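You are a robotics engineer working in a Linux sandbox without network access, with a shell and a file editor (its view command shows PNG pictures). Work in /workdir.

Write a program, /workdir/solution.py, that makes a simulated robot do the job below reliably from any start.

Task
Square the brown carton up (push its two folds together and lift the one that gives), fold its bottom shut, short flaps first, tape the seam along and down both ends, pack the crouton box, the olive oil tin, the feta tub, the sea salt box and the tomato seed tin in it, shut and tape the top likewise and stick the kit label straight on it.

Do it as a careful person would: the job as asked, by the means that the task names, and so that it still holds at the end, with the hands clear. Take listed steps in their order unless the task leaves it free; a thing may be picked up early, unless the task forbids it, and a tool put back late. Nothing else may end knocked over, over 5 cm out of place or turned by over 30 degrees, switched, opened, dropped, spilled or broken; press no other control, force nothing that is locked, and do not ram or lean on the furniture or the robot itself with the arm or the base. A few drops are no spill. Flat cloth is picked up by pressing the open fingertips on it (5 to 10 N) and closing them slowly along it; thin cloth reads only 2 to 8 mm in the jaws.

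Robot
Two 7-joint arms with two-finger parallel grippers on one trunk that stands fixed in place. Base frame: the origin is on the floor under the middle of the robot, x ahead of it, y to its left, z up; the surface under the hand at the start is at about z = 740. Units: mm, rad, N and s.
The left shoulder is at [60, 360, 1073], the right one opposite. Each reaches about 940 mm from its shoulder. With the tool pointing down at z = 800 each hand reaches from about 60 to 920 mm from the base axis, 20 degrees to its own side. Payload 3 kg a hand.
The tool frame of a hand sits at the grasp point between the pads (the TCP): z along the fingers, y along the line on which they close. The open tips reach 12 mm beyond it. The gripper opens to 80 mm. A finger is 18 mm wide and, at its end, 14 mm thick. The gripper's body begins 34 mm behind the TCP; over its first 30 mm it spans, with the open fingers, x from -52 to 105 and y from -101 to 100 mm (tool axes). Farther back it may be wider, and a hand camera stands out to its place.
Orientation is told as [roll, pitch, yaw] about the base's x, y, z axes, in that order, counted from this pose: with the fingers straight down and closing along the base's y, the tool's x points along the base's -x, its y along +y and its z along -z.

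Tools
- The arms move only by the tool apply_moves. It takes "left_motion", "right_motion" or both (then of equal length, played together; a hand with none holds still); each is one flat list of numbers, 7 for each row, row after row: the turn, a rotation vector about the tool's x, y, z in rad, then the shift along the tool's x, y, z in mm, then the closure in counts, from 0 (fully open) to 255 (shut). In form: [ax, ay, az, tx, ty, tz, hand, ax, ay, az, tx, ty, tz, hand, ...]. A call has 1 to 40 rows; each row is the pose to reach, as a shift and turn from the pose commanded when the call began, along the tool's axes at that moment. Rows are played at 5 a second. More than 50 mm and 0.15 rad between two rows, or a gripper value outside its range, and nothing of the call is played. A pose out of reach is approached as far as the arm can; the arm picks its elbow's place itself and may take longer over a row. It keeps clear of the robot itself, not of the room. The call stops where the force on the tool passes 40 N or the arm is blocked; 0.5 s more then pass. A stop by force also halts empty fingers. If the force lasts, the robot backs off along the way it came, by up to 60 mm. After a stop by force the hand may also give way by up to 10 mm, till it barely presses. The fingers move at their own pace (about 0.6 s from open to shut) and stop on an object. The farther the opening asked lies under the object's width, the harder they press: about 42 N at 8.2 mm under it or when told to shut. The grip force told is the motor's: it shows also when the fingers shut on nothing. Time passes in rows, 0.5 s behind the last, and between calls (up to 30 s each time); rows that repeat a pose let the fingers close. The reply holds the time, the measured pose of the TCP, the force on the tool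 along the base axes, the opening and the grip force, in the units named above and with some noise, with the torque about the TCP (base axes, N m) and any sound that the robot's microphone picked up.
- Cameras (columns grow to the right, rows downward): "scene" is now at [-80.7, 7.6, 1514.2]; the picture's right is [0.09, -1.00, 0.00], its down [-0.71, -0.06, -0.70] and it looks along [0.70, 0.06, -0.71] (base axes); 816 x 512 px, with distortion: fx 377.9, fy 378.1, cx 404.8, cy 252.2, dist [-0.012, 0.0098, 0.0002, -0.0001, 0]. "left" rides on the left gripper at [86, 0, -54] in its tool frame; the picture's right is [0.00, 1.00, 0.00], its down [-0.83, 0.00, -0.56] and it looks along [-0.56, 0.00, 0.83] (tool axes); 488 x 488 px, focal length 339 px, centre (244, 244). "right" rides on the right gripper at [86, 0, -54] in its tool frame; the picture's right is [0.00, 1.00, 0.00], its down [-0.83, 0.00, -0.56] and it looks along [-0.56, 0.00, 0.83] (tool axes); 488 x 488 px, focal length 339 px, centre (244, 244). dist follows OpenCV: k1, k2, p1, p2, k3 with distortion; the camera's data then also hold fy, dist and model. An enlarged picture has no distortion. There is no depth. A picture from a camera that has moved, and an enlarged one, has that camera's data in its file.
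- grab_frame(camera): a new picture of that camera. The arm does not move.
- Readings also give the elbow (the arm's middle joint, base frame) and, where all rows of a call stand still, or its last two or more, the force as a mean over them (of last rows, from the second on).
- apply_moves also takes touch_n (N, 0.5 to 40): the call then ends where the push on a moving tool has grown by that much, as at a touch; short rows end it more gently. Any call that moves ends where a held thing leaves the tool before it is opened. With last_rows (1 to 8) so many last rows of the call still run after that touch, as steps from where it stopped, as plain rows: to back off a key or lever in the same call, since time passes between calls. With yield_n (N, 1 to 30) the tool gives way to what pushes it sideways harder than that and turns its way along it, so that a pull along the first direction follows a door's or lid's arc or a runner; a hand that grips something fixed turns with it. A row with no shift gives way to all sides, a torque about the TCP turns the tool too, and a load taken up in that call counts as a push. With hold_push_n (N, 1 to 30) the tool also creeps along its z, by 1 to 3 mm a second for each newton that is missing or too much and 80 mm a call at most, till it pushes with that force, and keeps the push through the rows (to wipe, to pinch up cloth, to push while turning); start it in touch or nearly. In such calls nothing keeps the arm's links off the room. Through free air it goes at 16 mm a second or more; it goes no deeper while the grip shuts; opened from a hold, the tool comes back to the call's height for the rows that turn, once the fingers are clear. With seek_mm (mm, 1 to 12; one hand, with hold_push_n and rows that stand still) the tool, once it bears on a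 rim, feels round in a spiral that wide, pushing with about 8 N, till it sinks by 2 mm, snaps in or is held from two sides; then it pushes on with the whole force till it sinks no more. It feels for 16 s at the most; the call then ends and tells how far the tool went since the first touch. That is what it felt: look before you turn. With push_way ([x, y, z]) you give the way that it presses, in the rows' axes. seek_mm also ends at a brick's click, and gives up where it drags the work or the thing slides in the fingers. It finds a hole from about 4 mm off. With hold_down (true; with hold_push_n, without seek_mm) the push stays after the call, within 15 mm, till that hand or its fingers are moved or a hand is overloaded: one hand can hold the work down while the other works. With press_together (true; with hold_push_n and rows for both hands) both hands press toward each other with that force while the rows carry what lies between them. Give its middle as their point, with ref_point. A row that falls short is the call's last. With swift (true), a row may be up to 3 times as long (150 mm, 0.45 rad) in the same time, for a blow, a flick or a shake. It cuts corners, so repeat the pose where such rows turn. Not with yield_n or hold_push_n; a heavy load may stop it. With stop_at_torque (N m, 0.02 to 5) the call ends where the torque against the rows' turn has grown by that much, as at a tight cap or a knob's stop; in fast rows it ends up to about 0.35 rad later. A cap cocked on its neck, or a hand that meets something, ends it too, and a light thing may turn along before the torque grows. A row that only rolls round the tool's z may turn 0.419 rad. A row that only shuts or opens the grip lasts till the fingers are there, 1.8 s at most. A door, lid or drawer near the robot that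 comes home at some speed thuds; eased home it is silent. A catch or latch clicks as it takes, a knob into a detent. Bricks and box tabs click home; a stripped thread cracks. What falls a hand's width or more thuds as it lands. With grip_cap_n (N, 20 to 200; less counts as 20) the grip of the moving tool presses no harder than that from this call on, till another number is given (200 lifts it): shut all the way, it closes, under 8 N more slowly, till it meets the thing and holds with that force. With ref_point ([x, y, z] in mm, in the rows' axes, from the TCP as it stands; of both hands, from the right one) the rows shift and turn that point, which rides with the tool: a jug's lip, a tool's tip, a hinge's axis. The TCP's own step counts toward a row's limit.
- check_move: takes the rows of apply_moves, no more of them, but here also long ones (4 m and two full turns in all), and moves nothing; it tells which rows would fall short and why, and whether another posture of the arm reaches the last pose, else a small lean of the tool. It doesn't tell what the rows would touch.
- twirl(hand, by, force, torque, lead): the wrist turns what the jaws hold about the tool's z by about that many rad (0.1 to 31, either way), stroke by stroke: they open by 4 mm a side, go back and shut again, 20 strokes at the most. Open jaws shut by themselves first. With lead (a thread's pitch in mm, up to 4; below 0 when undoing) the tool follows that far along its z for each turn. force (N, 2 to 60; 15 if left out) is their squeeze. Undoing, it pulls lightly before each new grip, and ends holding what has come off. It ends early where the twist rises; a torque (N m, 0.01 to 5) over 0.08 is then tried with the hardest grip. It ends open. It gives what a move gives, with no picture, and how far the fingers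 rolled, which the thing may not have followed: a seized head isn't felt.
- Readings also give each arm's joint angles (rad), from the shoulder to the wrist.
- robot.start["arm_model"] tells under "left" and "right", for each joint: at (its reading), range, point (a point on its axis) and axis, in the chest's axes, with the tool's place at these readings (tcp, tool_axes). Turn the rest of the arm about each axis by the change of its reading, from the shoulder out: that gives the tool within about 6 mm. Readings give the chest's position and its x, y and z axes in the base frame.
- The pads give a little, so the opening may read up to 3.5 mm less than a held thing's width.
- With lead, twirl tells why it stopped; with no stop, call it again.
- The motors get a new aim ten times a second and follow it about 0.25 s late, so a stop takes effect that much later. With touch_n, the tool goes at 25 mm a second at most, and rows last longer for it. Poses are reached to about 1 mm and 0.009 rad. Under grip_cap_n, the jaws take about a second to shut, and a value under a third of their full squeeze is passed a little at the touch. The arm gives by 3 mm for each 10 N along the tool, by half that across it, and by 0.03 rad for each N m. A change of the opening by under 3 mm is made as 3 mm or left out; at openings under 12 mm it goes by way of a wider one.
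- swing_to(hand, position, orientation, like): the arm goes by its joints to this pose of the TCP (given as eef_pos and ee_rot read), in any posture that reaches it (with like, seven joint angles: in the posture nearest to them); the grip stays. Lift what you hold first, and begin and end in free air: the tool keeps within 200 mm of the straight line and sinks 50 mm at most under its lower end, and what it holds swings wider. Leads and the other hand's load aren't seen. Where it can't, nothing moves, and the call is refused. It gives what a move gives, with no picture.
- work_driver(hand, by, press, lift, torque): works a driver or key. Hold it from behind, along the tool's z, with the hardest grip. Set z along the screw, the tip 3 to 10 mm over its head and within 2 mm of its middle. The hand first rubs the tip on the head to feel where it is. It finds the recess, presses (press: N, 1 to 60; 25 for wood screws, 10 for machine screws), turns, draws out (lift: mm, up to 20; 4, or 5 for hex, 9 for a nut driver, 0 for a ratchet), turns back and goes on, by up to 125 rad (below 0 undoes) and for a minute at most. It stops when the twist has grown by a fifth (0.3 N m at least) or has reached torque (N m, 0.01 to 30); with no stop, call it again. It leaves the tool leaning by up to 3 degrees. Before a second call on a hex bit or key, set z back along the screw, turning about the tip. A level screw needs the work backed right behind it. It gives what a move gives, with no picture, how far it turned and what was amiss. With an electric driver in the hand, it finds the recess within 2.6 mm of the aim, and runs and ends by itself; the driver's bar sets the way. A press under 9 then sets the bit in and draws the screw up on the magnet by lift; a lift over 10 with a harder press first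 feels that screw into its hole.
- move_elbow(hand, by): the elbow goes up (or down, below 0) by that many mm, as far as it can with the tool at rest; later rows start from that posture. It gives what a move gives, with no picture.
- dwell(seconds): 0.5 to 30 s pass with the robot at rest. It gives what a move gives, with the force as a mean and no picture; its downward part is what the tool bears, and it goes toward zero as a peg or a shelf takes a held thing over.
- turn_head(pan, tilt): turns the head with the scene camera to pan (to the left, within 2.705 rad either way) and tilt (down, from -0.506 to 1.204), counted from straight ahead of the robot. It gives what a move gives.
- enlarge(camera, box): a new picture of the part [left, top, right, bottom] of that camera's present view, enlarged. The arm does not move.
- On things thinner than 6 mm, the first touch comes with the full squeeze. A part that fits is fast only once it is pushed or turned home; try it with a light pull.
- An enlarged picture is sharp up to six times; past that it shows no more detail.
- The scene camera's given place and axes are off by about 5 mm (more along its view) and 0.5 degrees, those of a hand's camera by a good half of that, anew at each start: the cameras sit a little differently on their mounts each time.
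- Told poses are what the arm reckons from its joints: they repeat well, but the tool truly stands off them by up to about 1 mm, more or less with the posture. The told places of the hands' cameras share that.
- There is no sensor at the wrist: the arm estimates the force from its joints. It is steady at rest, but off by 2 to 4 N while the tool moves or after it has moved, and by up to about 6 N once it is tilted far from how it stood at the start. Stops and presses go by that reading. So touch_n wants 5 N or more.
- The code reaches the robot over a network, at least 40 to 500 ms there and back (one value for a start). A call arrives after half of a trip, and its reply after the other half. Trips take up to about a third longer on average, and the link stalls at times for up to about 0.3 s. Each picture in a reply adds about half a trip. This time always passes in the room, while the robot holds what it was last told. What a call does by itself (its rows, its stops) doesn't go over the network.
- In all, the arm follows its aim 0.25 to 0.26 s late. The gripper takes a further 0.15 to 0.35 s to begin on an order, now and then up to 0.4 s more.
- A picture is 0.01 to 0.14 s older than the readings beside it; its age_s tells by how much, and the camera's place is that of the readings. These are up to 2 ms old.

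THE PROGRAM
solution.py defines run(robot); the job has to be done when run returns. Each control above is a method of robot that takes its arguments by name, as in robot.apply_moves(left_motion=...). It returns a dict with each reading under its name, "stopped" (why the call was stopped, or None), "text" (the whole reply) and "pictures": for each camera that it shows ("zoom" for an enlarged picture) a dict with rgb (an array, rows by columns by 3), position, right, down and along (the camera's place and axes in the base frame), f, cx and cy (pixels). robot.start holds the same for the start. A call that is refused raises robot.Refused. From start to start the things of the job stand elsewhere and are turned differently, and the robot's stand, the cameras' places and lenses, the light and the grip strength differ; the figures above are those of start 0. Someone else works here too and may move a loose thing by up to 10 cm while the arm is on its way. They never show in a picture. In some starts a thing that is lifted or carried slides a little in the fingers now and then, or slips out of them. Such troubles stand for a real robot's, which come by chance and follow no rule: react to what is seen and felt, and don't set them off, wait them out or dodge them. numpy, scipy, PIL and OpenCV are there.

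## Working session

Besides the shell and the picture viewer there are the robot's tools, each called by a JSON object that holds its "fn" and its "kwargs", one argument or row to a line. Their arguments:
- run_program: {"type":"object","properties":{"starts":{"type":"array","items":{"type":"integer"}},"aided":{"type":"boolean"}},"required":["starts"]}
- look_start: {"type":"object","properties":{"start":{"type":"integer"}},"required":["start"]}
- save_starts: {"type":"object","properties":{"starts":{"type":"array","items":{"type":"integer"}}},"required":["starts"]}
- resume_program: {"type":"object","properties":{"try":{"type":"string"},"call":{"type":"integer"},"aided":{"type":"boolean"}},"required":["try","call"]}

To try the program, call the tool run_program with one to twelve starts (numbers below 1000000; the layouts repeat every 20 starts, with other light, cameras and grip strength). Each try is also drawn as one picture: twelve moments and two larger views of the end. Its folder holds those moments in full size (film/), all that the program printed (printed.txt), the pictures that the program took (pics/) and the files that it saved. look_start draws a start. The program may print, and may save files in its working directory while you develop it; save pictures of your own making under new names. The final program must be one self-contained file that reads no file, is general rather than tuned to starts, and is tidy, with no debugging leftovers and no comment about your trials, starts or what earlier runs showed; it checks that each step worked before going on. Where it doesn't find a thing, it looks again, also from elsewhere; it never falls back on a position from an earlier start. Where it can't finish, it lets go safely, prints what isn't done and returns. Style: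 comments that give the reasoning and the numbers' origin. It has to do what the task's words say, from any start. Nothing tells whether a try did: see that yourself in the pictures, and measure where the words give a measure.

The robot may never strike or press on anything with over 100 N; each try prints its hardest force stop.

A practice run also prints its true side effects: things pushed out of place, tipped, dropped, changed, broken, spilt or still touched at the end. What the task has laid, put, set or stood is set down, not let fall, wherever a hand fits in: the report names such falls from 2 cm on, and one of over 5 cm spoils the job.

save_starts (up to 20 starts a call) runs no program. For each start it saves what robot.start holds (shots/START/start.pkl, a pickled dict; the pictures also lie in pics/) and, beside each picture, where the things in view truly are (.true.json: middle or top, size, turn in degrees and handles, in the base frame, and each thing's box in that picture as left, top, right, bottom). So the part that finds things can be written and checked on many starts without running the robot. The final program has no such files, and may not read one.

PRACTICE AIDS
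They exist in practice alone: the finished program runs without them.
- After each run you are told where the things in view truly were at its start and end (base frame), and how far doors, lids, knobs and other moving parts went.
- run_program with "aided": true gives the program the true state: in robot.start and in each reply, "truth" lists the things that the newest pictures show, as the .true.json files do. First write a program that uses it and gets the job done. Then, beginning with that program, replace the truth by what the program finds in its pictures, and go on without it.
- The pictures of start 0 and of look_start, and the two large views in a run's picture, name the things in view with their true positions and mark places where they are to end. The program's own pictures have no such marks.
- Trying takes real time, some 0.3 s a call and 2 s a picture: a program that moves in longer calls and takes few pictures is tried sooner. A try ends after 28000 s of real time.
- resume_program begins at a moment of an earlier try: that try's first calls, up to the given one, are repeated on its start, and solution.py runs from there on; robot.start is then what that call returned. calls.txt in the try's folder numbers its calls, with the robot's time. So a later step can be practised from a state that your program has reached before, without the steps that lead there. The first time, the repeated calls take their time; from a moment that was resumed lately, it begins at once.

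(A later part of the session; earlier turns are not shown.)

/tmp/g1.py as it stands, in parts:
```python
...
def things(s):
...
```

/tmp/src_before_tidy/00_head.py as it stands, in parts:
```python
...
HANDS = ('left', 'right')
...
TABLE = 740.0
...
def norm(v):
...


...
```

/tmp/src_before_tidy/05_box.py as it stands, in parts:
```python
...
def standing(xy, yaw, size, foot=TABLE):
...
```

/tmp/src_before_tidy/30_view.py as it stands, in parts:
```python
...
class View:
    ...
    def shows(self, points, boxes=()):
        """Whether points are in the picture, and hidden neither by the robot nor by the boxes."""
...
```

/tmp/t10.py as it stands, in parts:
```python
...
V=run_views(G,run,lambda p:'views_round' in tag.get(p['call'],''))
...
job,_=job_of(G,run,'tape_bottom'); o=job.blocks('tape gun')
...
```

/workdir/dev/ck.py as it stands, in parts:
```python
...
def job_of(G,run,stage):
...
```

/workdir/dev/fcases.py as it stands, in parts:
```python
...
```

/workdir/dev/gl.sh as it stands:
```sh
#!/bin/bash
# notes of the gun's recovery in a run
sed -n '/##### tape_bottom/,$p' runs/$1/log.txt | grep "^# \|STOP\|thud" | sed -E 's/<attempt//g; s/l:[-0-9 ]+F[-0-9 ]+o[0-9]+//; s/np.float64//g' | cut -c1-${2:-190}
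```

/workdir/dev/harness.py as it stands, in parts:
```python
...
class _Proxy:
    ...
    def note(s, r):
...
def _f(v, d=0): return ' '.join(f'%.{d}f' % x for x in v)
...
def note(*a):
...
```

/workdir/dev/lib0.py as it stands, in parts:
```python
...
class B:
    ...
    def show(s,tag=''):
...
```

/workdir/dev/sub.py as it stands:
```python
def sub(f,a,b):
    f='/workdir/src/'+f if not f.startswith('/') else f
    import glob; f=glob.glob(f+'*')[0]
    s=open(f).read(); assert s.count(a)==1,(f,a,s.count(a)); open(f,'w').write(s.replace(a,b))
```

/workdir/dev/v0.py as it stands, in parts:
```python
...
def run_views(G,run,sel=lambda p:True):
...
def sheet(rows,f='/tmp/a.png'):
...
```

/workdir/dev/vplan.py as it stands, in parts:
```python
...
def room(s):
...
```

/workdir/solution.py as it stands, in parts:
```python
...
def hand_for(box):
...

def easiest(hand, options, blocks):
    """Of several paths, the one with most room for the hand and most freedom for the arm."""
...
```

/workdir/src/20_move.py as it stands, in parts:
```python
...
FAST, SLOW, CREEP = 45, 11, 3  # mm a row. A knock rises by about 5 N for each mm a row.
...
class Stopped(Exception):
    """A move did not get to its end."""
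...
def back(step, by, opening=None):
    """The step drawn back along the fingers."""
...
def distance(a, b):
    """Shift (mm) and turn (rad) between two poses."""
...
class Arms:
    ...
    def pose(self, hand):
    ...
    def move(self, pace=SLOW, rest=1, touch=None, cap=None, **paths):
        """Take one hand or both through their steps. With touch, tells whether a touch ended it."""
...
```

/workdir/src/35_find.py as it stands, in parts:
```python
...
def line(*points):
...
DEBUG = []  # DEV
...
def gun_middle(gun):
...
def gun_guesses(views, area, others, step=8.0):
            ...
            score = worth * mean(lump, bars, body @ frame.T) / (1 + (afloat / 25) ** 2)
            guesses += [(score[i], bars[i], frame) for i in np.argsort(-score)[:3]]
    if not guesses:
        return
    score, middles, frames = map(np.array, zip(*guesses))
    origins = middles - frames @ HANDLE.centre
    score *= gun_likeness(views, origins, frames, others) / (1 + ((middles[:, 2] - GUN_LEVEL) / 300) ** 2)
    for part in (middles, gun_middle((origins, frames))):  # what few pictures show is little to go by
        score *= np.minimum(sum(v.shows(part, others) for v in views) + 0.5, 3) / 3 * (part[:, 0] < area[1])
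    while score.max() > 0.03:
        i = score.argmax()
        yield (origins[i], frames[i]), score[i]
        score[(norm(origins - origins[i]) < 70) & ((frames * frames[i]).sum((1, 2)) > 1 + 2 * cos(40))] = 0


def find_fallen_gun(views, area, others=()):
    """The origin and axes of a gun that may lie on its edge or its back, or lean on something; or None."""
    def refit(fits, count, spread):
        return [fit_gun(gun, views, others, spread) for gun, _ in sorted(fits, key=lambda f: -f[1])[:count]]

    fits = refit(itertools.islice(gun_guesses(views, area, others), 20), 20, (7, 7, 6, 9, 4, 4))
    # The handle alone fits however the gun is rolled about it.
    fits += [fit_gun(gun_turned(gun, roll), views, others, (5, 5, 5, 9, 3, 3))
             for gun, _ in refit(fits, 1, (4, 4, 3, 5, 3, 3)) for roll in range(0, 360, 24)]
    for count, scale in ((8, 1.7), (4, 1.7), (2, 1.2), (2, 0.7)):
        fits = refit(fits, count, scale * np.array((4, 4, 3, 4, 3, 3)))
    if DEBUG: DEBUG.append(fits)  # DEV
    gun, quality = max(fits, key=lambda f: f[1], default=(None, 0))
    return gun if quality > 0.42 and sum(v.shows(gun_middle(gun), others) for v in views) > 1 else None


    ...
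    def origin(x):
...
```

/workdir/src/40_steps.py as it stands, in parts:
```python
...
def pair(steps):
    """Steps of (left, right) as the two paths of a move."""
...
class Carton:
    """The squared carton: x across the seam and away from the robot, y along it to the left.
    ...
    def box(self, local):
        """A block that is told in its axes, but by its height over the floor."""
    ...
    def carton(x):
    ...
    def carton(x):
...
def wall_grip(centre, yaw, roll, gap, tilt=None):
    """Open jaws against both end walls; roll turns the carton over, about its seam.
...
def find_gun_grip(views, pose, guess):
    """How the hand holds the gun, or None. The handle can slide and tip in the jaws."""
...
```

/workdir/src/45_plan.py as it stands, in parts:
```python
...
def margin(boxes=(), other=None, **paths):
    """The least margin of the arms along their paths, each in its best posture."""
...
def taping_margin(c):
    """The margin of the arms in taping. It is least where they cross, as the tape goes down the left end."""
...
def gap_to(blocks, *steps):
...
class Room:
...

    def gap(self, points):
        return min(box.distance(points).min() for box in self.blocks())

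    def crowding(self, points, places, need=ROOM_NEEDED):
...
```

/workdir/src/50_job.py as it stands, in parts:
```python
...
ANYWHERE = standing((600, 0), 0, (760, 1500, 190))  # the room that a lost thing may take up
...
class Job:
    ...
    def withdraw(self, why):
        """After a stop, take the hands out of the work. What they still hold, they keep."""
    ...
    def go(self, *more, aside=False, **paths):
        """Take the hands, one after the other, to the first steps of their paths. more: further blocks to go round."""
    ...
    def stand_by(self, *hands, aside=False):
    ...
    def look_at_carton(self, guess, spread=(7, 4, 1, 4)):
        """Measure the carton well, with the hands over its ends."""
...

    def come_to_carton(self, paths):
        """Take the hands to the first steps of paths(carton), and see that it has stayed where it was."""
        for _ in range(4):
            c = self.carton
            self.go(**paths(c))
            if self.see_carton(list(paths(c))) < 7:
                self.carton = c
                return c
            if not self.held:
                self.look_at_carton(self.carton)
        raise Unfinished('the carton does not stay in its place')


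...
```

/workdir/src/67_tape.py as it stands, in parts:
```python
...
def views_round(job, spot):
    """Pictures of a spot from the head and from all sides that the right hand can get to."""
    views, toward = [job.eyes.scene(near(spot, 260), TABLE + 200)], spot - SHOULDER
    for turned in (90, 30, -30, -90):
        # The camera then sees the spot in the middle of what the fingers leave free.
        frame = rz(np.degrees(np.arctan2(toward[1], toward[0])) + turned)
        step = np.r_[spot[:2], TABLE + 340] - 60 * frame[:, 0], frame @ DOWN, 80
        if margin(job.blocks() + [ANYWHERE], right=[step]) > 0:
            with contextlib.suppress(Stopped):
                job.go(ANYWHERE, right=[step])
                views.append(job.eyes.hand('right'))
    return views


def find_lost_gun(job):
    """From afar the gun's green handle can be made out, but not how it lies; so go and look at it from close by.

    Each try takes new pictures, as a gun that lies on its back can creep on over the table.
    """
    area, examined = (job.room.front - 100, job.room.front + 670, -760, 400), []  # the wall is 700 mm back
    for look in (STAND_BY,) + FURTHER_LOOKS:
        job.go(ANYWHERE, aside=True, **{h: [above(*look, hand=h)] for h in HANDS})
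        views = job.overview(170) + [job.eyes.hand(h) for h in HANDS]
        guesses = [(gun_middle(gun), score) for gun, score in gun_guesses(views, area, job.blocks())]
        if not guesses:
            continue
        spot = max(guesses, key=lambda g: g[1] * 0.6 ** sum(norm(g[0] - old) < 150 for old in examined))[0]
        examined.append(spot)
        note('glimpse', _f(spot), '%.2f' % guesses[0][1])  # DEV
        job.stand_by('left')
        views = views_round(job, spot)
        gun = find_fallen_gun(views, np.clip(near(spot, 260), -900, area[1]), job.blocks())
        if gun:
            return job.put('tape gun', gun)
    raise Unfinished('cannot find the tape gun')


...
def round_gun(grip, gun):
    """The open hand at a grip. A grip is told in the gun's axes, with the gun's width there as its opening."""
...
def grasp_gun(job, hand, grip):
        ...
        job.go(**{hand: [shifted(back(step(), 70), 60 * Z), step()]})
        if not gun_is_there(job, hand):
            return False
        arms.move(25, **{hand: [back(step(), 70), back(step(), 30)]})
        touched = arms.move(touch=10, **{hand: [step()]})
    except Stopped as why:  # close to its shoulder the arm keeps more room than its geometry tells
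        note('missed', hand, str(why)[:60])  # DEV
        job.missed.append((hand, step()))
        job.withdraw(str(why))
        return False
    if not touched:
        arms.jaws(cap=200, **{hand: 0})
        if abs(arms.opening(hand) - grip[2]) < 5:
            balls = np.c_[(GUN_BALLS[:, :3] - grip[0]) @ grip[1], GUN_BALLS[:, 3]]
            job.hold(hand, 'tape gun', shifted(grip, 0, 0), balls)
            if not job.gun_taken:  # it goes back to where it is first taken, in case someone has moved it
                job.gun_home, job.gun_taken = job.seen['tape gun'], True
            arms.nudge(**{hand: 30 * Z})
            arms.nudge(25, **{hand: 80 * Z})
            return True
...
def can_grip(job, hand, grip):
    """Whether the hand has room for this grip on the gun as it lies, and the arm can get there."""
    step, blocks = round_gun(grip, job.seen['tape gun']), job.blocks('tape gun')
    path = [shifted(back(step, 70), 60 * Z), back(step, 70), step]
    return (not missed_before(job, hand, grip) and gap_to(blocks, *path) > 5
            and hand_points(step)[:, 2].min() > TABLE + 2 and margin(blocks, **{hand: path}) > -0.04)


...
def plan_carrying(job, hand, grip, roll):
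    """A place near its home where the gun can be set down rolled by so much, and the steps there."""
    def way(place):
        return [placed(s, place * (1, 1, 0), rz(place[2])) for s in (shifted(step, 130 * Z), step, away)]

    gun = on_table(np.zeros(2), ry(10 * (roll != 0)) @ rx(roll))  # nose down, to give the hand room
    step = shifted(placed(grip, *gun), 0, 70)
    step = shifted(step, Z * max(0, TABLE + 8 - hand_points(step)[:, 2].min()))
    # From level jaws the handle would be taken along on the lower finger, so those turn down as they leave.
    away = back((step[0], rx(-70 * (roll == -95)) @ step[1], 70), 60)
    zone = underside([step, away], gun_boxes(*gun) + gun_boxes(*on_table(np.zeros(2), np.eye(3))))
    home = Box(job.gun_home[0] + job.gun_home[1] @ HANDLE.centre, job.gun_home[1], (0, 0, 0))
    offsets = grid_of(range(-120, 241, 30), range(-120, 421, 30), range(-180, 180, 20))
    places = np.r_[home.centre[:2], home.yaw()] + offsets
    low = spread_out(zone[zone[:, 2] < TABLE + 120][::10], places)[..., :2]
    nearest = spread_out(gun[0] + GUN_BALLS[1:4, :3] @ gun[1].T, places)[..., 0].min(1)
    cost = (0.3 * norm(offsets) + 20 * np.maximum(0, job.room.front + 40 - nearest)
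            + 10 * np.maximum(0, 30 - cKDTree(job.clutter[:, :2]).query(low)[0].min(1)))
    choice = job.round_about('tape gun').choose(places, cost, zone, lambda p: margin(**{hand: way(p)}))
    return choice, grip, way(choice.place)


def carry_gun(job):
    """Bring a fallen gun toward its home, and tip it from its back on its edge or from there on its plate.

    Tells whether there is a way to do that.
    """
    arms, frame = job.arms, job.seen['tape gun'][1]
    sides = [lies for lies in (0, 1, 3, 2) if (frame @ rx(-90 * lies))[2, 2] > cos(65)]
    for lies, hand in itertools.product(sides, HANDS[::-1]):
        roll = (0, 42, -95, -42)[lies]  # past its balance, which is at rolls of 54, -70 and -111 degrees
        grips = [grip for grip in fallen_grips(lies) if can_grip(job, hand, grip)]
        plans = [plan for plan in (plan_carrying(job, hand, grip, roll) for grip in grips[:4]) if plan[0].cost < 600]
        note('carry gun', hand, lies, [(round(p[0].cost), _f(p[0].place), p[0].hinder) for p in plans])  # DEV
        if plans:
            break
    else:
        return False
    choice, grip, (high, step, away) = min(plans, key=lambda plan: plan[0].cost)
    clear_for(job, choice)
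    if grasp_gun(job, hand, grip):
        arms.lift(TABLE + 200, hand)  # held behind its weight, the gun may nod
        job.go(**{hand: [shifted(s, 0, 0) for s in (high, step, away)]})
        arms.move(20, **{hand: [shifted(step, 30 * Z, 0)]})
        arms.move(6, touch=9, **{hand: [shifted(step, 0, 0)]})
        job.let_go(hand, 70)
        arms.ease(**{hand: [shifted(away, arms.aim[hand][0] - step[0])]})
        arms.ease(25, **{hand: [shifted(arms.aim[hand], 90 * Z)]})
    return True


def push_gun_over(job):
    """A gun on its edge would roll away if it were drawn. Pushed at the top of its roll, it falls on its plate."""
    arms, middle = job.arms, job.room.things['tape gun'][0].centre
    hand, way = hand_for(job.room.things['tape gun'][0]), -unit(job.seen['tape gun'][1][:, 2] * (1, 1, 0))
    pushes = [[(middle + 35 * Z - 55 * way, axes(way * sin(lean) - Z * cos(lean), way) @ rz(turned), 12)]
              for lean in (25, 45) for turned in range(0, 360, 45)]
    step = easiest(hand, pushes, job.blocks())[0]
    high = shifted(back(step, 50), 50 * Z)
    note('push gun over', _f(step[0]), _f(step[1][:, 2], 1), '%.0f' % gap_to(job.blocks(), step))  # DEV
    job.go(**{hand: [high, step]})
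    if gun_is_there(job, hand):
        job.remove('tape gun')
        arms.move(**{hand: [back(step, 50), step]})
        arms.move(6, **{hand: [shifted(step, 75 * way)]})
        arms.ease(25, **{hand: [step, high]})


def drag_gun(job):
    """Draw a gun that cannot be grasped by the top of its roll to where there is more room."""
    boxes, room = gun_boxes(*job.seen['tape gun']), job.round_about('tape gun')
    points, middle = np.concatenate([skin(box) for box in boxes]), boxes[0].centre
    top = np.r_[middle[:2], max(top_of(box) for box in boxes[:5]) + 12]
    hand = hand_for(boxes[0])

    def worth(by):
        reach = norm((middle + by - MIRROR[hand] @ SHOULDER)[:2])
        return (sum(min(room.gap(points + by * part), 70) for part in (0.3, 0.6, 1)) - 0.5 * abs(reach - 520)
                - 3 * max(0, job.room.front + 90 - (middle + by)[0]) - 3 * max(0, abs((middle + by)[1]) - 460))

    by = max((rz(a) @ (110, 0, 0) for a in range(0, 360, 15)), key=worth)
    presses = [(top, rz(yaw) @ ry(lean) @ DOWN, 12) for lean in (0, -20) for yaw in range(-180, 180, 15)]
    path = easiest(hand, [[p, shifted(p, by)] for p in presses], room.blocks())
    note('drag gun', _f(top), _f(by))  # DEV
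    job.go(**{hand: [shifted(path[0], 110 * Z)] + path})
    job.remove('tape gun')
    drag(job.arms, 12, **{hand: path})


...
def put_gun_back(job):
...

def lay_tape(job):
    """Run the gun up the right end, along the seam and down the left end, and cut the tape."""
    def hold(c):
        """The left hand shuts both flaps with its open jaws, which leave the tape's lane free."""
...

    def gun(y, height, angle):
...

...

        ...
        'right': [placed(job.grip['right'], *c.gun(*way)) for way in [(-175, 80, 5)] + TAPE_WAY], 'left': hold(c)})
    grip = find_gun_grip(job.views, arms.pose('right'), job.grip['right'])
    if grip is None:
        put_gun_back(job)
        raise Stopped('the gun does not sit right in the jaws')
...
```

View /tmp/a.png

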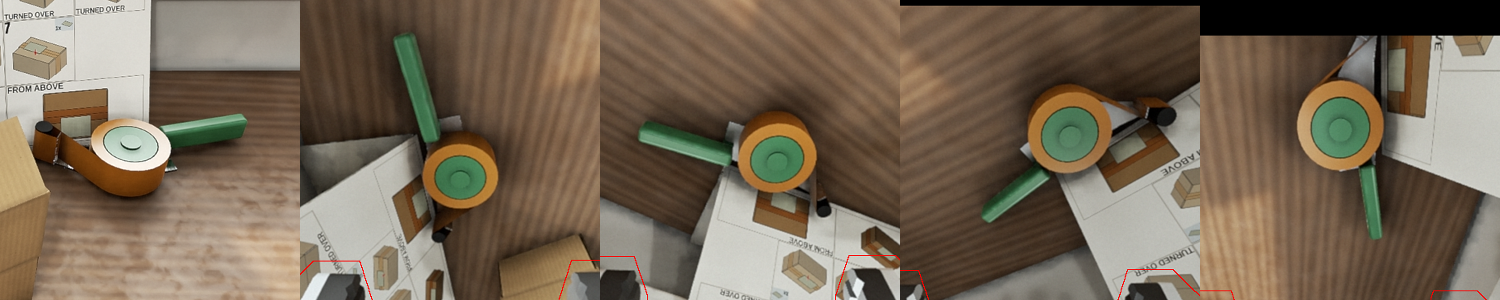

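```bash
cd /workdir && cat >> /tmp/t10.py <<'E'
g=max(DEBUG[-1],key=lambda f:f[1])[0]; print([bool(v.shows(gun_middle(g),o)) for v in V[:k]], job.room.things['leaflet'][0].distance(gun_middle(g)), V[1].info['truth']['leaflet']['centre'], _['leaflet']['centre'])
E
./py /tmp/t10.py 2>/dev/null | tail -1; cat src/60_erect.py; sed -n 1,86p src/45_plan.py; sed -n 178,200p src/45_plan.py
```

```text
[False, False, False, False, False] -1.9724864577232566 [874.0, -103.0, 873.0] [843.0, -110.0, 873.0]


# ---------------------------------------------------------------------------------------------
# Squaring the carton up

def slide_flat(job, goal):
    """Draw the flat carton to the goal with both hands, pressing on it where they reach best."""
    def paths(x, y):
        places = np.linspace(job.seen['flat carton'], goal, 5)
        return pair([[placed(((x, y + s * 100, TABLE + 24), leaning(s, 0), FOLD_OPENING), np.r_[p[:2], 0], rz(p[2]))
                      for s in (1, -1)] for p in places])

    def worth(spot):
        way = paths(*spot)
        return (min(margin(**way), 0.2) + min(gap_to(job.blocks('flat carton'), *way['left'], *way['right']), 14) / 50
                - norm(spot) / 5000)

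    spot = max(itertools.product((0, -80), (0, 70, -70)), key=worth)
    job.go(**{h: [shifted(path[0], 90 * Z), *path] for h, path in paths(*spot).items()})
    if job.look('flat carton', HANDS) < 15:
        drag(job.arms, 7, **paths(*spot))
        job.put('flat carton', goal)


def make_room(job):
    """Choose the places of the whole job, clear them, and slide the flat carton to the first one."""
    flat, room = job.seen['flat carton'], job.room.without('flat carton')
    squaring = room.for_squaring(flat)
    room = room.without(*squaring.hinder)
    _, before, landing, packing = room.for_turning()
    tube = room.without(*before.hinder, *landing.hinder, *packing.hinder).for_tube(squaring.place, before.place)
    job.tube_place, job.work_place = tube.place, before.place
    choices = squaring, tube, before, landing, packing
    note('plan', *[f'[{_f(c.place)}] {c.cost:.0f} {c.hinder or ""}' for c in choices], 'flat', _f(flat))  # DEV
    clear_for(job, *choices)
    if norm(squaring.place - flat) > 0:
        slide_flat(job, squaring.place)


def open_tube(job):
    """Push the folds together till the tube is at its stop, and hold it by its short walls."""
    arms, flat = job.arms, job.seen['flat carton']
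    arms.move(25, **pair([folds(flat, 2, 8, 60), folds(flat, 2, 8, 12)]))
    arms.move(CREEP, **pair([folds(flat, 2, 8), folds(flat, 2)]))
    try:
        arms.move(**pair([folds(flat, angle) for angle in np.linspace(2, 30, 12)]))
    except Stopped:
        return False
    arms.move(**pair([folds(flat, angle) for angle in np.linspace(34, 126, 24)]))
    middle = np.r_[flat[:2], TABLE + 175] + rz(flat[2]) @ (0, 50, 0)
    arms.move(**pair([tube_grip(middle, rz(flat[2]), 8)]))
    free = {h: arms.force(h) for h in HANDS}  # DEV
    arms.move(CREEP, **pair([tube_grip(middle, rz(flat[2]), -4)]))
    note('tube grip', [_f((arms.force(h) - free[h]) @ rz(flat[2])) for h in HANDS])  # DEV
    return True


def square_up(job):
    """Open the flat carton and stand it on its top flaps."""
    arms = job.arms
    if job.carton:
        return
    for _ in range(5):
        make_room(job)
        flat, (*xy, yaw) = job.seen['flat carton'], job.tube_place
        job.go(**pair([folds(flat, 2, 8, 110)] + erecting(flat, job.tube_place)))
        moved = job.look('flat carton', HANDS)
        note('flat', _f(job.seen['flat carton'], 1), 'moved %.1f' % moved, true_carton())  # DEV
        if moved > 9:
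            continue
        if open_tube(job):
            break
        arms.move(**pair([folds(flat, 2, 8, 5), folds(flat, 2, 8, 110)]))
    else:
        raise Unfinished('the carton does not open')
    job.remove('flat carton')
    job.aloft = True
    arms.nudge(**{h: 60 * Z for h in HANDS})
    arms.move(15, **pair(tube_turn(xy, yaw)))
    stood, *away = tube_release(xy, yaw)
    job.carton = Carton(xy, yaw - 43, True, 13)  # let go, the tube springs back to about 103 degrees
    arms.move(20, rest=0, **pair([[shifted(s, 14 * Z) for s in stood]]))
    arms.move(CREEP, **pair([stood]))
    job.aloft = False
    arms.move(**pair(away[:2]))
    arms.ease(FAST, **pair(away[2:]))


def carry_square(job, goal):
    """Take the carton by its short flaps, pull it square and set it down at the goal."""
    arms, c = job.arms, job.carton

    def grips(carton, opening, up=0):
        return [carton.short_flap_grip(SIDE[h], opening, up) for h in HANDS]

    now = np.r_[c.xy, c.yaw, c.skew]
    way = [Carton(x[:2], x[2], c.bottom_up, x[3]) for x in np.linspace(now, np.r_[goal, 0], 8)]
    job.go(**pair([grips(c, 48, 60), grips(c, 48), grips(way[-1], 48)]))
    arms.jaws(rest=0, cap=200, left=48, right=48)
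    arms.move(20, **pair([grips(c, 48)]))
    arms.jaws(left=0, right=0)
    if all(1 < arms.opening(h) < 6 for h in HANDS):
        arms.move(**pair([grips(there, 0, 9) for there in way]))
        arms.move(CREEP, **pair([grips(way[-1], 0)]))
        job.carton = way[-1]
    arms.jaws(left=40, right=40)
    arms.nudge(25, left=60 * Z, right=60 * Z)


def stand_square(job):
    for _ in range(4):
        c = job.look_at_carton(job.carton, (10, 5, 5, 4))
        if abs(c.skew) < 2.5 and norm((np.r_[c.xy, c.yaw] - job.work_place) * (1, 1, 2)) < 12:
            return
        carry_square(job, job.work_place)
    raise Unfinished('the carton does not stay square')


# ---------------------------------------------------------------------------------------------
# Choosing where to work

ROOM_NEEDED = 14  # between a hand and a thing: twice what the pictures and the arm may be off
WRIST_SKIN = np.array([(48 * cos(a), 48 * sin(a), z) for a in range(0, 360, 20) for z in range(-240, -110, 20)])


def underside(steps, boxes=()):
    """The lowest points, one for each 8 mm square, of the hands at the steps and of the blocks."""
    p = np.concatenate([np.r_[hand_points(s), s[0] + WRIST_SKIN @ s[1].T] for s in steps] + [skin(b) for b in boxes])
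    p = p[p[:, 2].argsort()]
    return p[np.unique((p[:, :2] / 8).round(), axis=0, return_index=True)[1]]


def spread_out(points, places):
    """Points given about the origin, at each of the places (x, y, yaw)."""
    return points @ np.swapaxes(rz(places[:, 2]), 1, 2) + np.c_[places[:, :2], 0 * places[:, 2]][:, None]


def grid_of(xs, ys, yaws):
    return np.array(list(itertools.product(xs, ys, yaws)), float)


def margin(boxes=(), other=None, **paths):
    """The least margin of the arms along their paths, each in its best posture."""
    return min(follow(filled([path], 80, 0.3)[0], hand, boxes, other)[1].max(initial=-1)
               for hand, path in paths.items())


def erecting_margin(flat, tube):
    """Opening the tube and standing it on end are one long way; on the whole of it a joint may get to its limit."""
    way = erecting(flat, tube)
    return min(margin(**pair(way[:4])), margin(**pair(way[4:])), margin(**pair(way)) + 0.15)


def taping_margin(c):
    """The margin of the arms in taping. It is least where they cross, as the tape goes down the left end."""
    run = [placed(GUN_GRIP, *c.gun(*way)) for way in TAPE_WAY]
    first, worst, _ = follow(filled([run], 80, 0.3)[0], 'right')
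    if worst.max(initial=-1) < 0:
        return -1
    crossing = follow(filled([run[:7]], 80, 0.3)[0], 'right')[2][posture_worth(first, worst).argmax()]
    # The robot keeps its arms some 8 mm further apart than their balls are.
    holding = margin((), all_balls(crossing, 'right', NO_LOAD), left=[c.steadying(70), c.steadying(-8)])
    return min(worst.max(), holding - 0.08)


def packing_margin(c):
    """The margin of the arms in the open carton. At best the wrist clears its flaps by 5 mm."""
    paths = {'left': c.reaching_in(LOWEST, 1) + c.reaching_in(LOWEST, -1)[2:], 'right': c.reaching_in(LOWEST, 0)}
    return min(margin(**paths), 4 * margin(c.outline()[1], **paths))


def turning_margin(start, goal, height):
    return margin(**pair(turn_over(Carton(start[:2], start[2], True), Carton(goal[:2], goal[2], False), height)))


def carton_zone(bottom_up, height):
    """The room for the carton and its flaps and, given their height, for the hands that turn it over."""
    hands = [] if height is None else [s for gap in (0, 20) for s in (
        wall_grip(Z * height, 0, 0, gap) if bottom_up else wall_grip(Z * (2 * TABLE + 190 - height), 0, 180, gap))]
    return underside(hands, [standing((0, 0), 0, (200, 262, 10)), standing((0, 0), 0, (310, 250, 10), TABLE + 180)])


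def grasp(box, turned):
    """Jaws from above across one of the goods, with 7 mm to spare on each side and their tips 17 mm down it."""
    return box.at((0, 0, box.half[2] - 5)), box.axes @ rz(turned) @ DOWN, min(80, 2 * box.half[1] + 14)


def gap_to(blocks, *steps):
    points = np.concatenate([hand_points(s) for s in steps])
    return min(box.distance(points).min() for box in blocks)


def graspable(box, blocks):
    return max(gap_to(blocks, grasp(box, turned)) for turned in (0, 180)) >= 7


class Choice:
    """A place with its cost, the goods that are in the way there, and the room that is needed."""

    def __init__(self, place, cost, hinder, zone):
        self.place, self.cost, self.hinder, self.zone = place, cost, hinder, zone

        return short

    def for_work(self, bottom_up, height=None, landing=None):
        """Where the carton is to be folded and taped. Bottom up, it is also taken from there to its landing."""
        places, c = grid_of(range(490, 691, 20), range(-160, 121, 20), range(10, 36, 5)), Carton((0, 0), 0, bottom_up)
        # By the time that the top is shut the goods are inside, and for the tape the gun is in the hand.
        guns = [c.gun(*way) for way in TAPE_WAY]
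        more = [self.without(*GOODS).crowding(underside(c.folding(1) + c.folding(-1) + [c.push(1, 0, 30)]), places),
                self.without('tape gun', *GOODS).crowding(
                    underside([placed(GUN_GRIP, *g) for g in guns], [b for g in guns for b in gun_boxes(*g)]), places),
                {} if bottom_up else self.hemming(places)]

        def margin_at(p):
            there = Carton(p[:2], p[2], bottom_up)
            return min(taping_margin(there), margin(**{h: there.folding(SIDE[h]) for h in HANDS}),
                       turning_margin(p, landing, height) if bottom_up else packing_margin(there))

        # The arms have most freedom with the carton about here.
        cost = norm((places - (595, -10, 22)) * (0.25, 0.2, 1.5)) + self.overhang(places, (2 * FLANK, 2 * END))
        choice = self.choose(places, cost, carton_zone(bottom_up, height), margin_at, *more)
        if not bottom_up:  # what is set aside must leave room for the hand beside the carton
            choice.zone = skin(standing(choice.place, choice.place[2], (2 * FLANK + 140, 2 * END + 140, 1)))
        return choice
```

```bash
cd /workdir; sed -n 1,50p src/70_pack.py; grep -n "^def wall_grip" -A26 src/40_steps.py | cut -d- -f2-; grep -n "def steadying" -A6 src/40_steps.py | cut -d- -f2-; cat src/65_shut.py | sed -n 48,69p
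```

```text
# ---------------------------------------------------------------------------------------------
# Turning the carton upright and packing it

def turn_upright(job):
    arms, c = job.arms, job.carton
    if not c.bottom_up:
        return
    job.look_round()
    height, before, landing, packing = job.room.for_turning(np.r_[c.xy, c.yaw])
    note('turn', height, *[f'[{_f(c.place)}] {c.cost:.0f} {c.hinder or ""}' for c in (before, landing, packing)])  # DEV
    clear_for(job, before, landing, packing)
    goal = Carton(landing.place[:2], landing.place[2], False, -c.skew)

    def grip(gap, up=0):
        return wall_grip(np.r_[c.xy, height + up], c.yaw, 0, gap)

    job.go(**pair([grip(18, 130)] + turn_over(c, goal, height)))
    if job.see_carton(HANDS) > 7:
        job.look_at_carton(job.carton)
        raise Stopped('the carton has been moved')
    job.carton = c
    arms.move(25, **pair([grip(18, 35)]))
    arms.move(**pair([grip(12), grip(6)]))
    free = {h: arms.force(h) for h in HANDS}  # DEV
    arms.move(CREEP, **pair([grip(-3.3)]))
    note('wall grip', [_f((arms.force(h) - free[h]) @ c.frame) for h in HANDS])  # DEV
    *way, stood = turn_over(c, goal, height)
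    job.aloft = True
    arms.move(18, **pair(way + [[shifted(s, 35 * Z) for s in stood]]))
    job.carton, job.work_place = goal, packing.place
    arms.move(**pair([[shifted(s, 8 * Z) for s in stood]]))
    arms.move(CREEP, **pair([stood]))
    job.aloft = False
    apart = {h: SIDE[h] * goal.frame @ Y for h in HANDS}
    arms.nudge(6, **{h: 18 * apart[h] for h in HANDS})
    arms.nudge(25, **{h: 130 * Z + 20 * apart[h] for h in HANDS})


FLOOR = TABLE + 2 * CARD  # on the short flaps; between them the floor is one layer lower
RIM = TABLE + 98  # the underside of the short flaps when they are shut


def see_packed(job, name, hand):
    """Look down into the carton for one of the goods, and note where it lies in it."""
    job.packed.pop(name, None)
    looks = [job.carton.inside(y, CARRY_LEVEL, 80) for y in (-35, 35)]  # two pictures tell how high it lies
    job.go(**{hand: looks})
    views = [job.eyes.hand(hand)]
265:def wall_grip(centre, yaw, roll, gap, tilt=None):
    """Open jaws against both end walls; roll turns the carton over, about its seam.

    The wrists lean up by 12 degrees at both ends of the turn; the camera starts below.
    """
    tilt = 12 * (roll / 90 - 1) if tilt is None else tilt
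    return [placed(tip_on((0, s * (END + gap), 9), s * Y, axes((0, -s * cos(tilt), sin(tilt)), -Z), 80),
                   centre, rz(yaw) @ ry(roll)) for s in (1, -1)]


def turn_over(start, goal, height, gap=-3.3):
    """The steps that turn the carton over; it is held at this height when bottom up."""
    top = TABLE + 235  # its open flaps then clear the feeder
    steps = [wall_grip(np.r_[start.xy, z], start.yaw, 0, gap) for z in (height, top)]
    steps += [wall_grip(np.r_[start.xy + (goal.xy - start.xy) * u, top], start.yaw + (goal.yaw - start.yaw) * u,
                        180 * u, gap) for u in np.linspace(0, 1, 13)[1:]]
    return steps + [wall_grip(np.r_[goal.xy, 2 * TABLE + 190 - height], goal.yaw, 180, gap)]


# The jaws take the handle at its front end, near the gun's centre of weight. They lean 25 degrees
# toward the roller, which keeps the wrist within its range all the way round the carton.
GUN_GRIP = (np.array([-176, 32.7, 5.0]), ry(-25) @ DOWN @ rz(180), 22)


def gun_at(pose, grip):
    """The gun's origin and axes, from the pose of the hand and its grip."""
    frame = pose[1] @ grip[1].T
191:    def steadying(self, height):
        """The left hand on the far flap, beyond the reach of the gun as it goes down the left end."""
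        return self.fingers_on(1, 45, -50, height, 17)

    def gun(self, y, height, angle):
        """The gun's origin and axes with its roller across the seam; at angle 0 it points down."""
        ahead = np.array([0, sin(angle), -cos(angle)])
    arms.move(25, right=[c.push(-1, 53, 25)])
    arms.move(right=[c.push(-1, 53, gap) for gap in (8, 4, 0)])
    arms.jaws(left=22)
    arms.move(left=[edge('left', 22, 54, up=42, out=50)])
    arms.move(right=[c.push(-1, a) for a in range(55, 91, 5)] + [c.push(-1, 90, gap) for gap in (-3, -6)])
    c.flaps[0] = 90
    arms.nudge(25, left=c.frame @ (0, 20, 70))
    job.go(left=[shifted(c.push(1, 0, 20), 70 * Z), c.push(1, 0), c.push(1, 90)])
    arms.move(25, left=[c.push(1, 0, 20)])
    arms.move(left=[c.push(1, 0, 6)] + [c.push(1, a) for a in range(0, 91, 5)] + [c.push(1, 90, -3)])
    arms.move(**pair([[c.push(SIDE[h], a) for h in HANDS] for a in range(88, 29, -5)]))
    arms.move(25, **{h: [shifted(c.push(SIDE[h], 30, 15), c.frame @ (0, SIDE[h] * 40, 80))] for h in HANDS})


def shut(job):
    """Creased to 90 degrees, the long flaps spring back half way; that keeps the short ones down."""
    for _ in range(3):
        fold_flaps(job)
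        flaps = job.look_at_carton(job.carton.with_flaps(CREASED), (7, 4, 1, 7)).flaps
        if flaps[:2].min() > 30 and flaps[2:].min() > 70:
            return
    raise Unfinished('the flaps do not stay folded')
```

```bash
cd /workdir && sed -n '/^205 /,/^212 /p' runs/108_start11/log.txt | sed -E 's/<attempt//g; s/l:[-0-9 ]+F[-0-9 ]+o[0-9]+//' | cut -c1-200; dev/gl.sh 108_start11 130 | grep -A3 -m1 "^# gun.* 90$" | head; cat > /tmp/t11.py <<'E'
from fcases import *
run='108_start11'
job,_=job_of(G,run,'tape_bottom'); print(job.work_place, taping_margin(Carton(job.work_place[:2],job.work_place[2],True)), taping_margin(Carton((501,37),24.5,True)))
V=run_views(G,run,lambda p:185<p['call']<211)[-7:]; T=V[-1].info['truth']['green tape gun']; print(T['centre'],T['yaw'],T['tilt'],T['handles'])
E_=np.concatenate([line((job.room.front+d,-700,TABLE),(job.room.front+d,0,TABLE)) for d in (600,650,700)])
sheet([[show(G,v,h=380,E=E_) for v in (V[0],V[2],V[-2],V[-1])]])
E
./py /tmp/t11.py 2>/dev/null
```

```text
205 swing<travel<go<grasp_gun<carry_gun<take_gun<put_gun_back<both<tape t370.3  r:822 -321 982 F 1 -0 -0 o80
206 swing<travel<go<grasp_gun<carry_gun<take_gun<put_gun_back<both<tape t372.1  r:831 -326 939 F -0 0 0 o80
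207 swing<travel<go<grasp_gun<carry_gun<take_gun<put_gun_back<both<tape t374.0  r:838 -331 901 F 0 -0 0 o80
208 move<travel<go<grasp_gun<carry_gun<take_gun<put_gun_back<both<tape t375.6  r:838 -331 900 F -0 -0 0 o46
209 hand<look<gun_is_there<grasp_gun<carry_gun<take_gun<put_gun_back<both<tape 
210 scene<look<gun_is_there<grasp_gun<carry_gun<take_gun<put_gun_back<both<tape 
211 move<grasp_gun<carry_gun<take_gun<put_gun_back<both<tape t378.2  r:847 -330 886 F 1 0 2 o46 STOP stopped in row 4 (right hand): the force on the tool passed its limit at 61 N (the readings are fro
# missed right stopped in row 4 (right hand): the force on the tool passed 
212 withdraw<grasp_gun<carry_gun<take_gun<put_gun_back<both<tape t380.4  r:846 -330 887 F -2 -2 3 o46
# gun 378 -308 789 -90 -22 29 true [377.0, -310.0, 789.0] 29.0 90
# carry gun right 3 [(0, '360 -325 2', set()), (0, '360 -325 2', set()), (0, '360 -325 2', set()), (0, '360 -325 2', set())]
# refit gun q0.63
# glimpse 391 -316 813 0.49
[530. -20.  25.] 0.3135024886785145 0.12672130673198495
[759.0, -311.0, 769.0] 153.0 0 [[850.0, -338.0, 769.0]]
```

View /tmp/a.png

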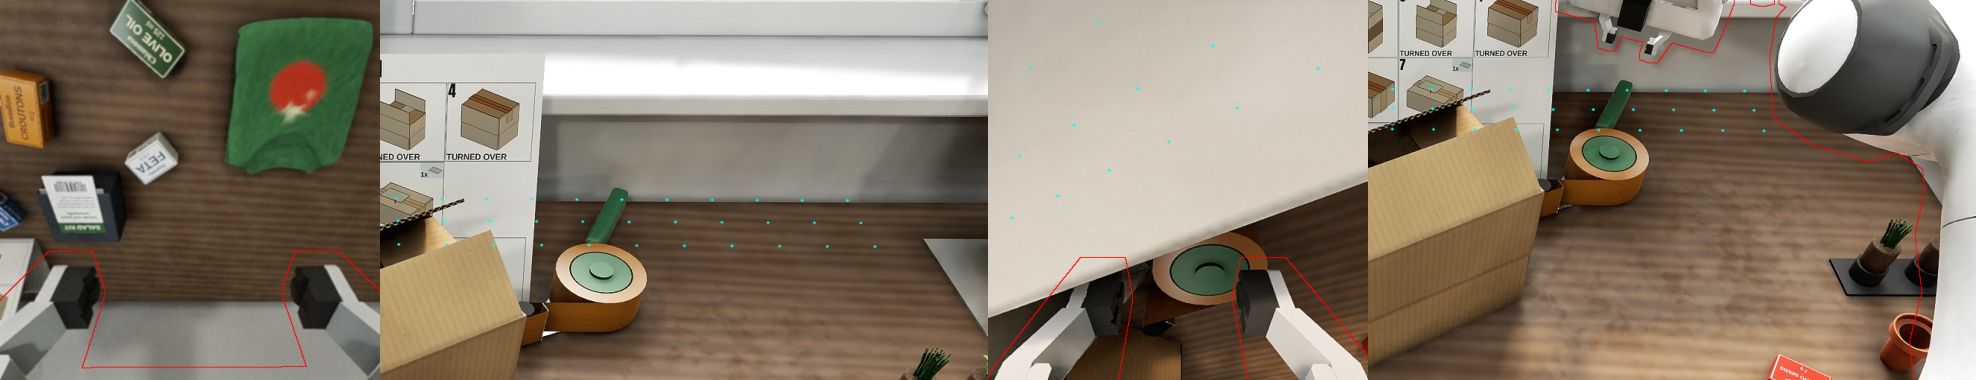

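```bash
cd /workdir && dev/gl.sh 108_start1 150 | grep -v "^# carton\|_take<" | sed -n 30,42p; sed -n 196,215p src/45_plan.py | grep -n "height in" ; grep -n "def tip_on" -A10 src/40_steps.py | cut -d- -f2-; grep -n "^class Carton" -A32 src/40_steps.py | cut -d- -f2-; grep -h "^# turn " runs/0[89]*/log.txt runs/10*/log.txt | cut -d' ' -f3 | sort | uniq -c
```

```text
# glimpse 696 -311 790 0.64
# gun 696 -305 766 179 -3 176 true [697.0, -305.0, 767.0] 176.0 176
# carry gun right 2 [(0, '377 -309 5', set()), (0, '377 -309 5', set()), (0, '377 -309 5', set()), (6, '377 -309 25', set())]
# refit gun q0.54
# glimpse 300 -297 864 0.41
# gun 389 -325 784 -91 -26 12 true [388.0, -325.0, 786.0] 12.0 90
# carry gun right 3 []
# carry gun left 3 [(223, '347 -279 85', set()), (26, '347 -309 85', set()), (141, '407 -249 -55', set()), (27, '347 -279 85', set())]
# missed left no posture of the left arm fits
# gun 389 -325 784 -91 -26 12 true [388.0, -325.0, 786.0] 12.0 90
# carry gun right 3 []
# carry gun left 3 [(223, '347 -279 85', set()), (141, '407 -249 -55', set()), (27, '347 -279 85', set()), (222, '347 -309 85', set())]
# missed left no posture of the left arm fits
15:        for height in (850, 865, 880):
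17:def tip_on(point, normal, r, opening):
    """The step that puts the fingertips' rear edge at a point of a face with this outward normal.

    That edge is the one away from the camera. Where the front edge would cut into the face, the
    tips rest on that one.
    """
    return np.array(point, float) - r @ (-9, 0, 12) + normal * max(0, -18 * (r[:, 0] @ normal)), r, opening


def placed(step, origin, frame):
    return origin + frame @ step[0], frame @ step[1], step[2]
94:class Carton:
    """The squared carton: x across the seam and away from the robot, y along it to the left.

    Heights count from the hinges of the upper short flaps. Bottom up, it stands on its top flaps.
    """

    def __init__(self, xy, yaw, bottom_up, skew=0, flaps=(0, 0, 0, 0), taped=False):
        self.xy, self.yaw, self.bottom_up, self.skew, self.taped = np.array(xy, float), yaw, bottom_up, skew, taped
        self.flaps = np.array(flaps, float)  # near, far, right, left; 0 is upright and 90 is shut
        self.origin = np.r_[self.xy, TABLE + (182.5 if bottom_up else 98.5)]
        self.frame = rz(yaw)

    def with_flaps(self, flaps, taped=False):
        return Carton(self.xy, self.yaw, self.bottom_up, self.skew, flaps, taped)

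    def step(self, step):
        return placed(step, self.origin, self.frame)

    def at(self, local):
        return self.origin + np.asarray(local, float) @ self.frame.T

    def box(self, local):
        """A block that is told in its axes, but by its height over the floor."""
        return Box(self.frame @ local.centre + np.r_[self.xy, 0], self.frame @ local.axes, 2 * local.half)

    def block(self):
        """All the room that it takes up."""
        rise = FLAP * cos(min(self.flaps.min(), 90)) + 8
        return standing(self.xy, self.yaw, (2 * FLANK + 4, 2 * END + 4 + SHORT * abs(sin(self.skew)),
                                            self.origin[2] + rise - TABLE))

    def outline(self):
        """Its edges and its panels."""
     31 850
      4 865
      4 880
```

```bash
cd /workdir && cat > /tmp/e.py <<'E'
from sub import sub
sub('35_', "sum(v.shows(part, others) for v in views)", "sum(v.shows(part) for v in views)")
sub('35_', "sum(v.shows(gun_middle(gun), others) for v in views)", "sum(v.shows(gun_middle(gun)) for v in views)")
sub('45_', '''    def gap(self, points):
        return min(box.distance(points).min() for box in self.blocks())
''', '''    def wall(self):
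        """The wall is 700 mm behind the table's front edge, and a sill stands out from it."""
        return standing((self.front + 735, 0), 0, (200, 3000, 900), TABLE + 110)

    def gap(self, points):
        return min(box.distance(points).min() for box in self.blocks())
''')
sub('67_', "if margin(job.blocks() + [ANYWHERE], right=[step]) > 0:", "if margin([ANYWHERE, job.room.wall(), *job.blocks()], right=[step]) > 0:")
sub('67_', "job.go(ANYWHERE, right=[step])", "job.go(ANYWHERE, job.room.wall(), right=[step])")
sub('67_', "-760, 400), []  # the wall is 700 mm back", "-760, 400), []")
sub('67_', "step, blocks = round_gun(grip, job.seen['tape gun']), job.blocks('tape gun')", "step, blocks = round_gun(grip, job.seen['tape gun']), job.blocks('tape gun') + [job.room.wall()]")
sub('67_', "step = easiest(hand, pushes, job.blocks())[0]", "step = easiest(hand, pushes, job.blocks() + [job.room.wall()])[0]")
sub('67_', "for p in presses], room.blocks())", "for p in presses], room.blocks() + [room.wall()])")
sub('67_', '''    cost = (0.3 * norm(offsets) + 20 * np.maximum(0, job.room.front + 40 - nearest)
''', '''    edge = max(job.room.front + 40, 320) + 100 * (roll == -95)  # set on its edge, it rolls on by up to 80 mm
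    cost = (0.3 * norm(offsets) + 20 * np.maximum(0, edge - nearest)
''')
sub('67_', '''    for lies, hand in itertools.product(sides, HANDS[::-1]):
''', '''    for lies, hand in itertools.product(sides, ('right', hand_for(job.room.things['tape gun'][0]))):
''')
sub('67_', '''        job.withdraw(str(why))
        return False
    if not touched:''', '''        job.withdraw(str(why))
        job.stand_by(hand)
        return False
    if not touched:''')
sub('67_', '''def lay_tape(job):''', '''def slide_back(job):
    """Take a carton that has been pushed off its place by its end walls, and bring it back."""
    def grip(place, gap, up=0):
        return wall_grip(np.r_[place[:2], c.origin[2] - 45 + up], place[2], roll, gap, tilt)

    arms, c, goal = job.arms, job.look_at_carton(job.carton), job.work_place
    now, blocks, options = np.r_[c.xy, c.yaw], job.room.blocks(), []
    for roll, tilt in ((0, -12), (0, -35), (180, 12), (180, 35), (180, 55)):
        way = pair([grip(now, 18, 110), grip(now, 18), grip(goal, 18)])
        options.append((min(margin(blocks, **way), gap_to(blocks, *way['left'], *way['right']) / 50), roll, tilt, way))
    _, roll, tilt, way = max(options, key=lambda option: option[0])
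    note('slide back', _f(now), _f(goal), [(round(o[0], 2), *o[1:3]) for o in options])  # DEV
    job.go(**way)
    arms.move(25, **pair([grip(now, 18, 20)]))
    arms.move(**pair([grip(now, 12), grip(now, 6)]))
    arms.move(CREEP, **pair([grip(now, -3.3), grip(now, -3.3, 5)]))
    arms.move(**pair([grip(goal, -3.3, 5)]))
    job.carton = Carton(goal[:2], goal[2], c.bottom_up, c.skew, c.flaps, c.taped)
    arms.move(CREEP, **pair([grip(goal, -3.3), grip(goal, 6)]))
    arms.move(25, **pair([grip(goal, 18), grip(goal, 30, 130)]))
    job.look_at_carton(job.carton)


def lay_tape(job):''')
sub('67_', '''    grip = find_gun_grip(job.views, arms.pose('right'), job.grip['right'])
    if grip is None:
''', '''    if job.off_place() > 30:  # elsewhere the arms may have no room to cross
        put_gun_back(job)
        slide_back(job)
        raise Stopped('the carton does not stay in its place')
    grip = find_gun_grip(job.views, arms.pose('right'), job.grip['right'])
    if grip is None:
''')
sub('50_', '''    def come_to_carton(self, paths):''', '''    def off_place(self):
        """How far the carton's ends are from where it is to be worked on."""
        return norm((np.r_[self.carton.xy, self.carton.yaw] - self.work_place) * (1, 1, 2))

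    def come_to_carton(self, paths):''')
sub('60_', "norm((np.r_[c.xy, c.yaw] - job.work_place) * (1, 1, 2)) < 12", "job.off_place() < 12")
E
./py /tmp/e.py; cat > /tmp/t12.py <<'E'
from fcases import *
import os
for st in ('tape_bottom','tape_top'):
    D=[]
    for f in sorted(glob.glob(f'/workdir/runs/09*/ck_{st}.pkl')+glob.glob(f'/workdir/runs/10*/ck_{st}.pkl')+glob.glob(f'/workdir/runs/08*/ck_{st}.pkl')):
        try: job,_=job_of(G,f.split('/')[-2],st); D.append(job.off_place())
        except Exception as e: pass
    print(st,len(D),np.sort(D).round()[::-1][:14])
E
./py /tmp/t12.py
```

```text
tape_bottom 78 [41. 11. 11. 11. 10. 10. 10. 10. 10. 10. 10. 10. 10. 10.]
tape_top 32 [111. 100.  89.  88.  85.  81.  45.  42.  33.  28.  24.  24.  21.  20.]
```

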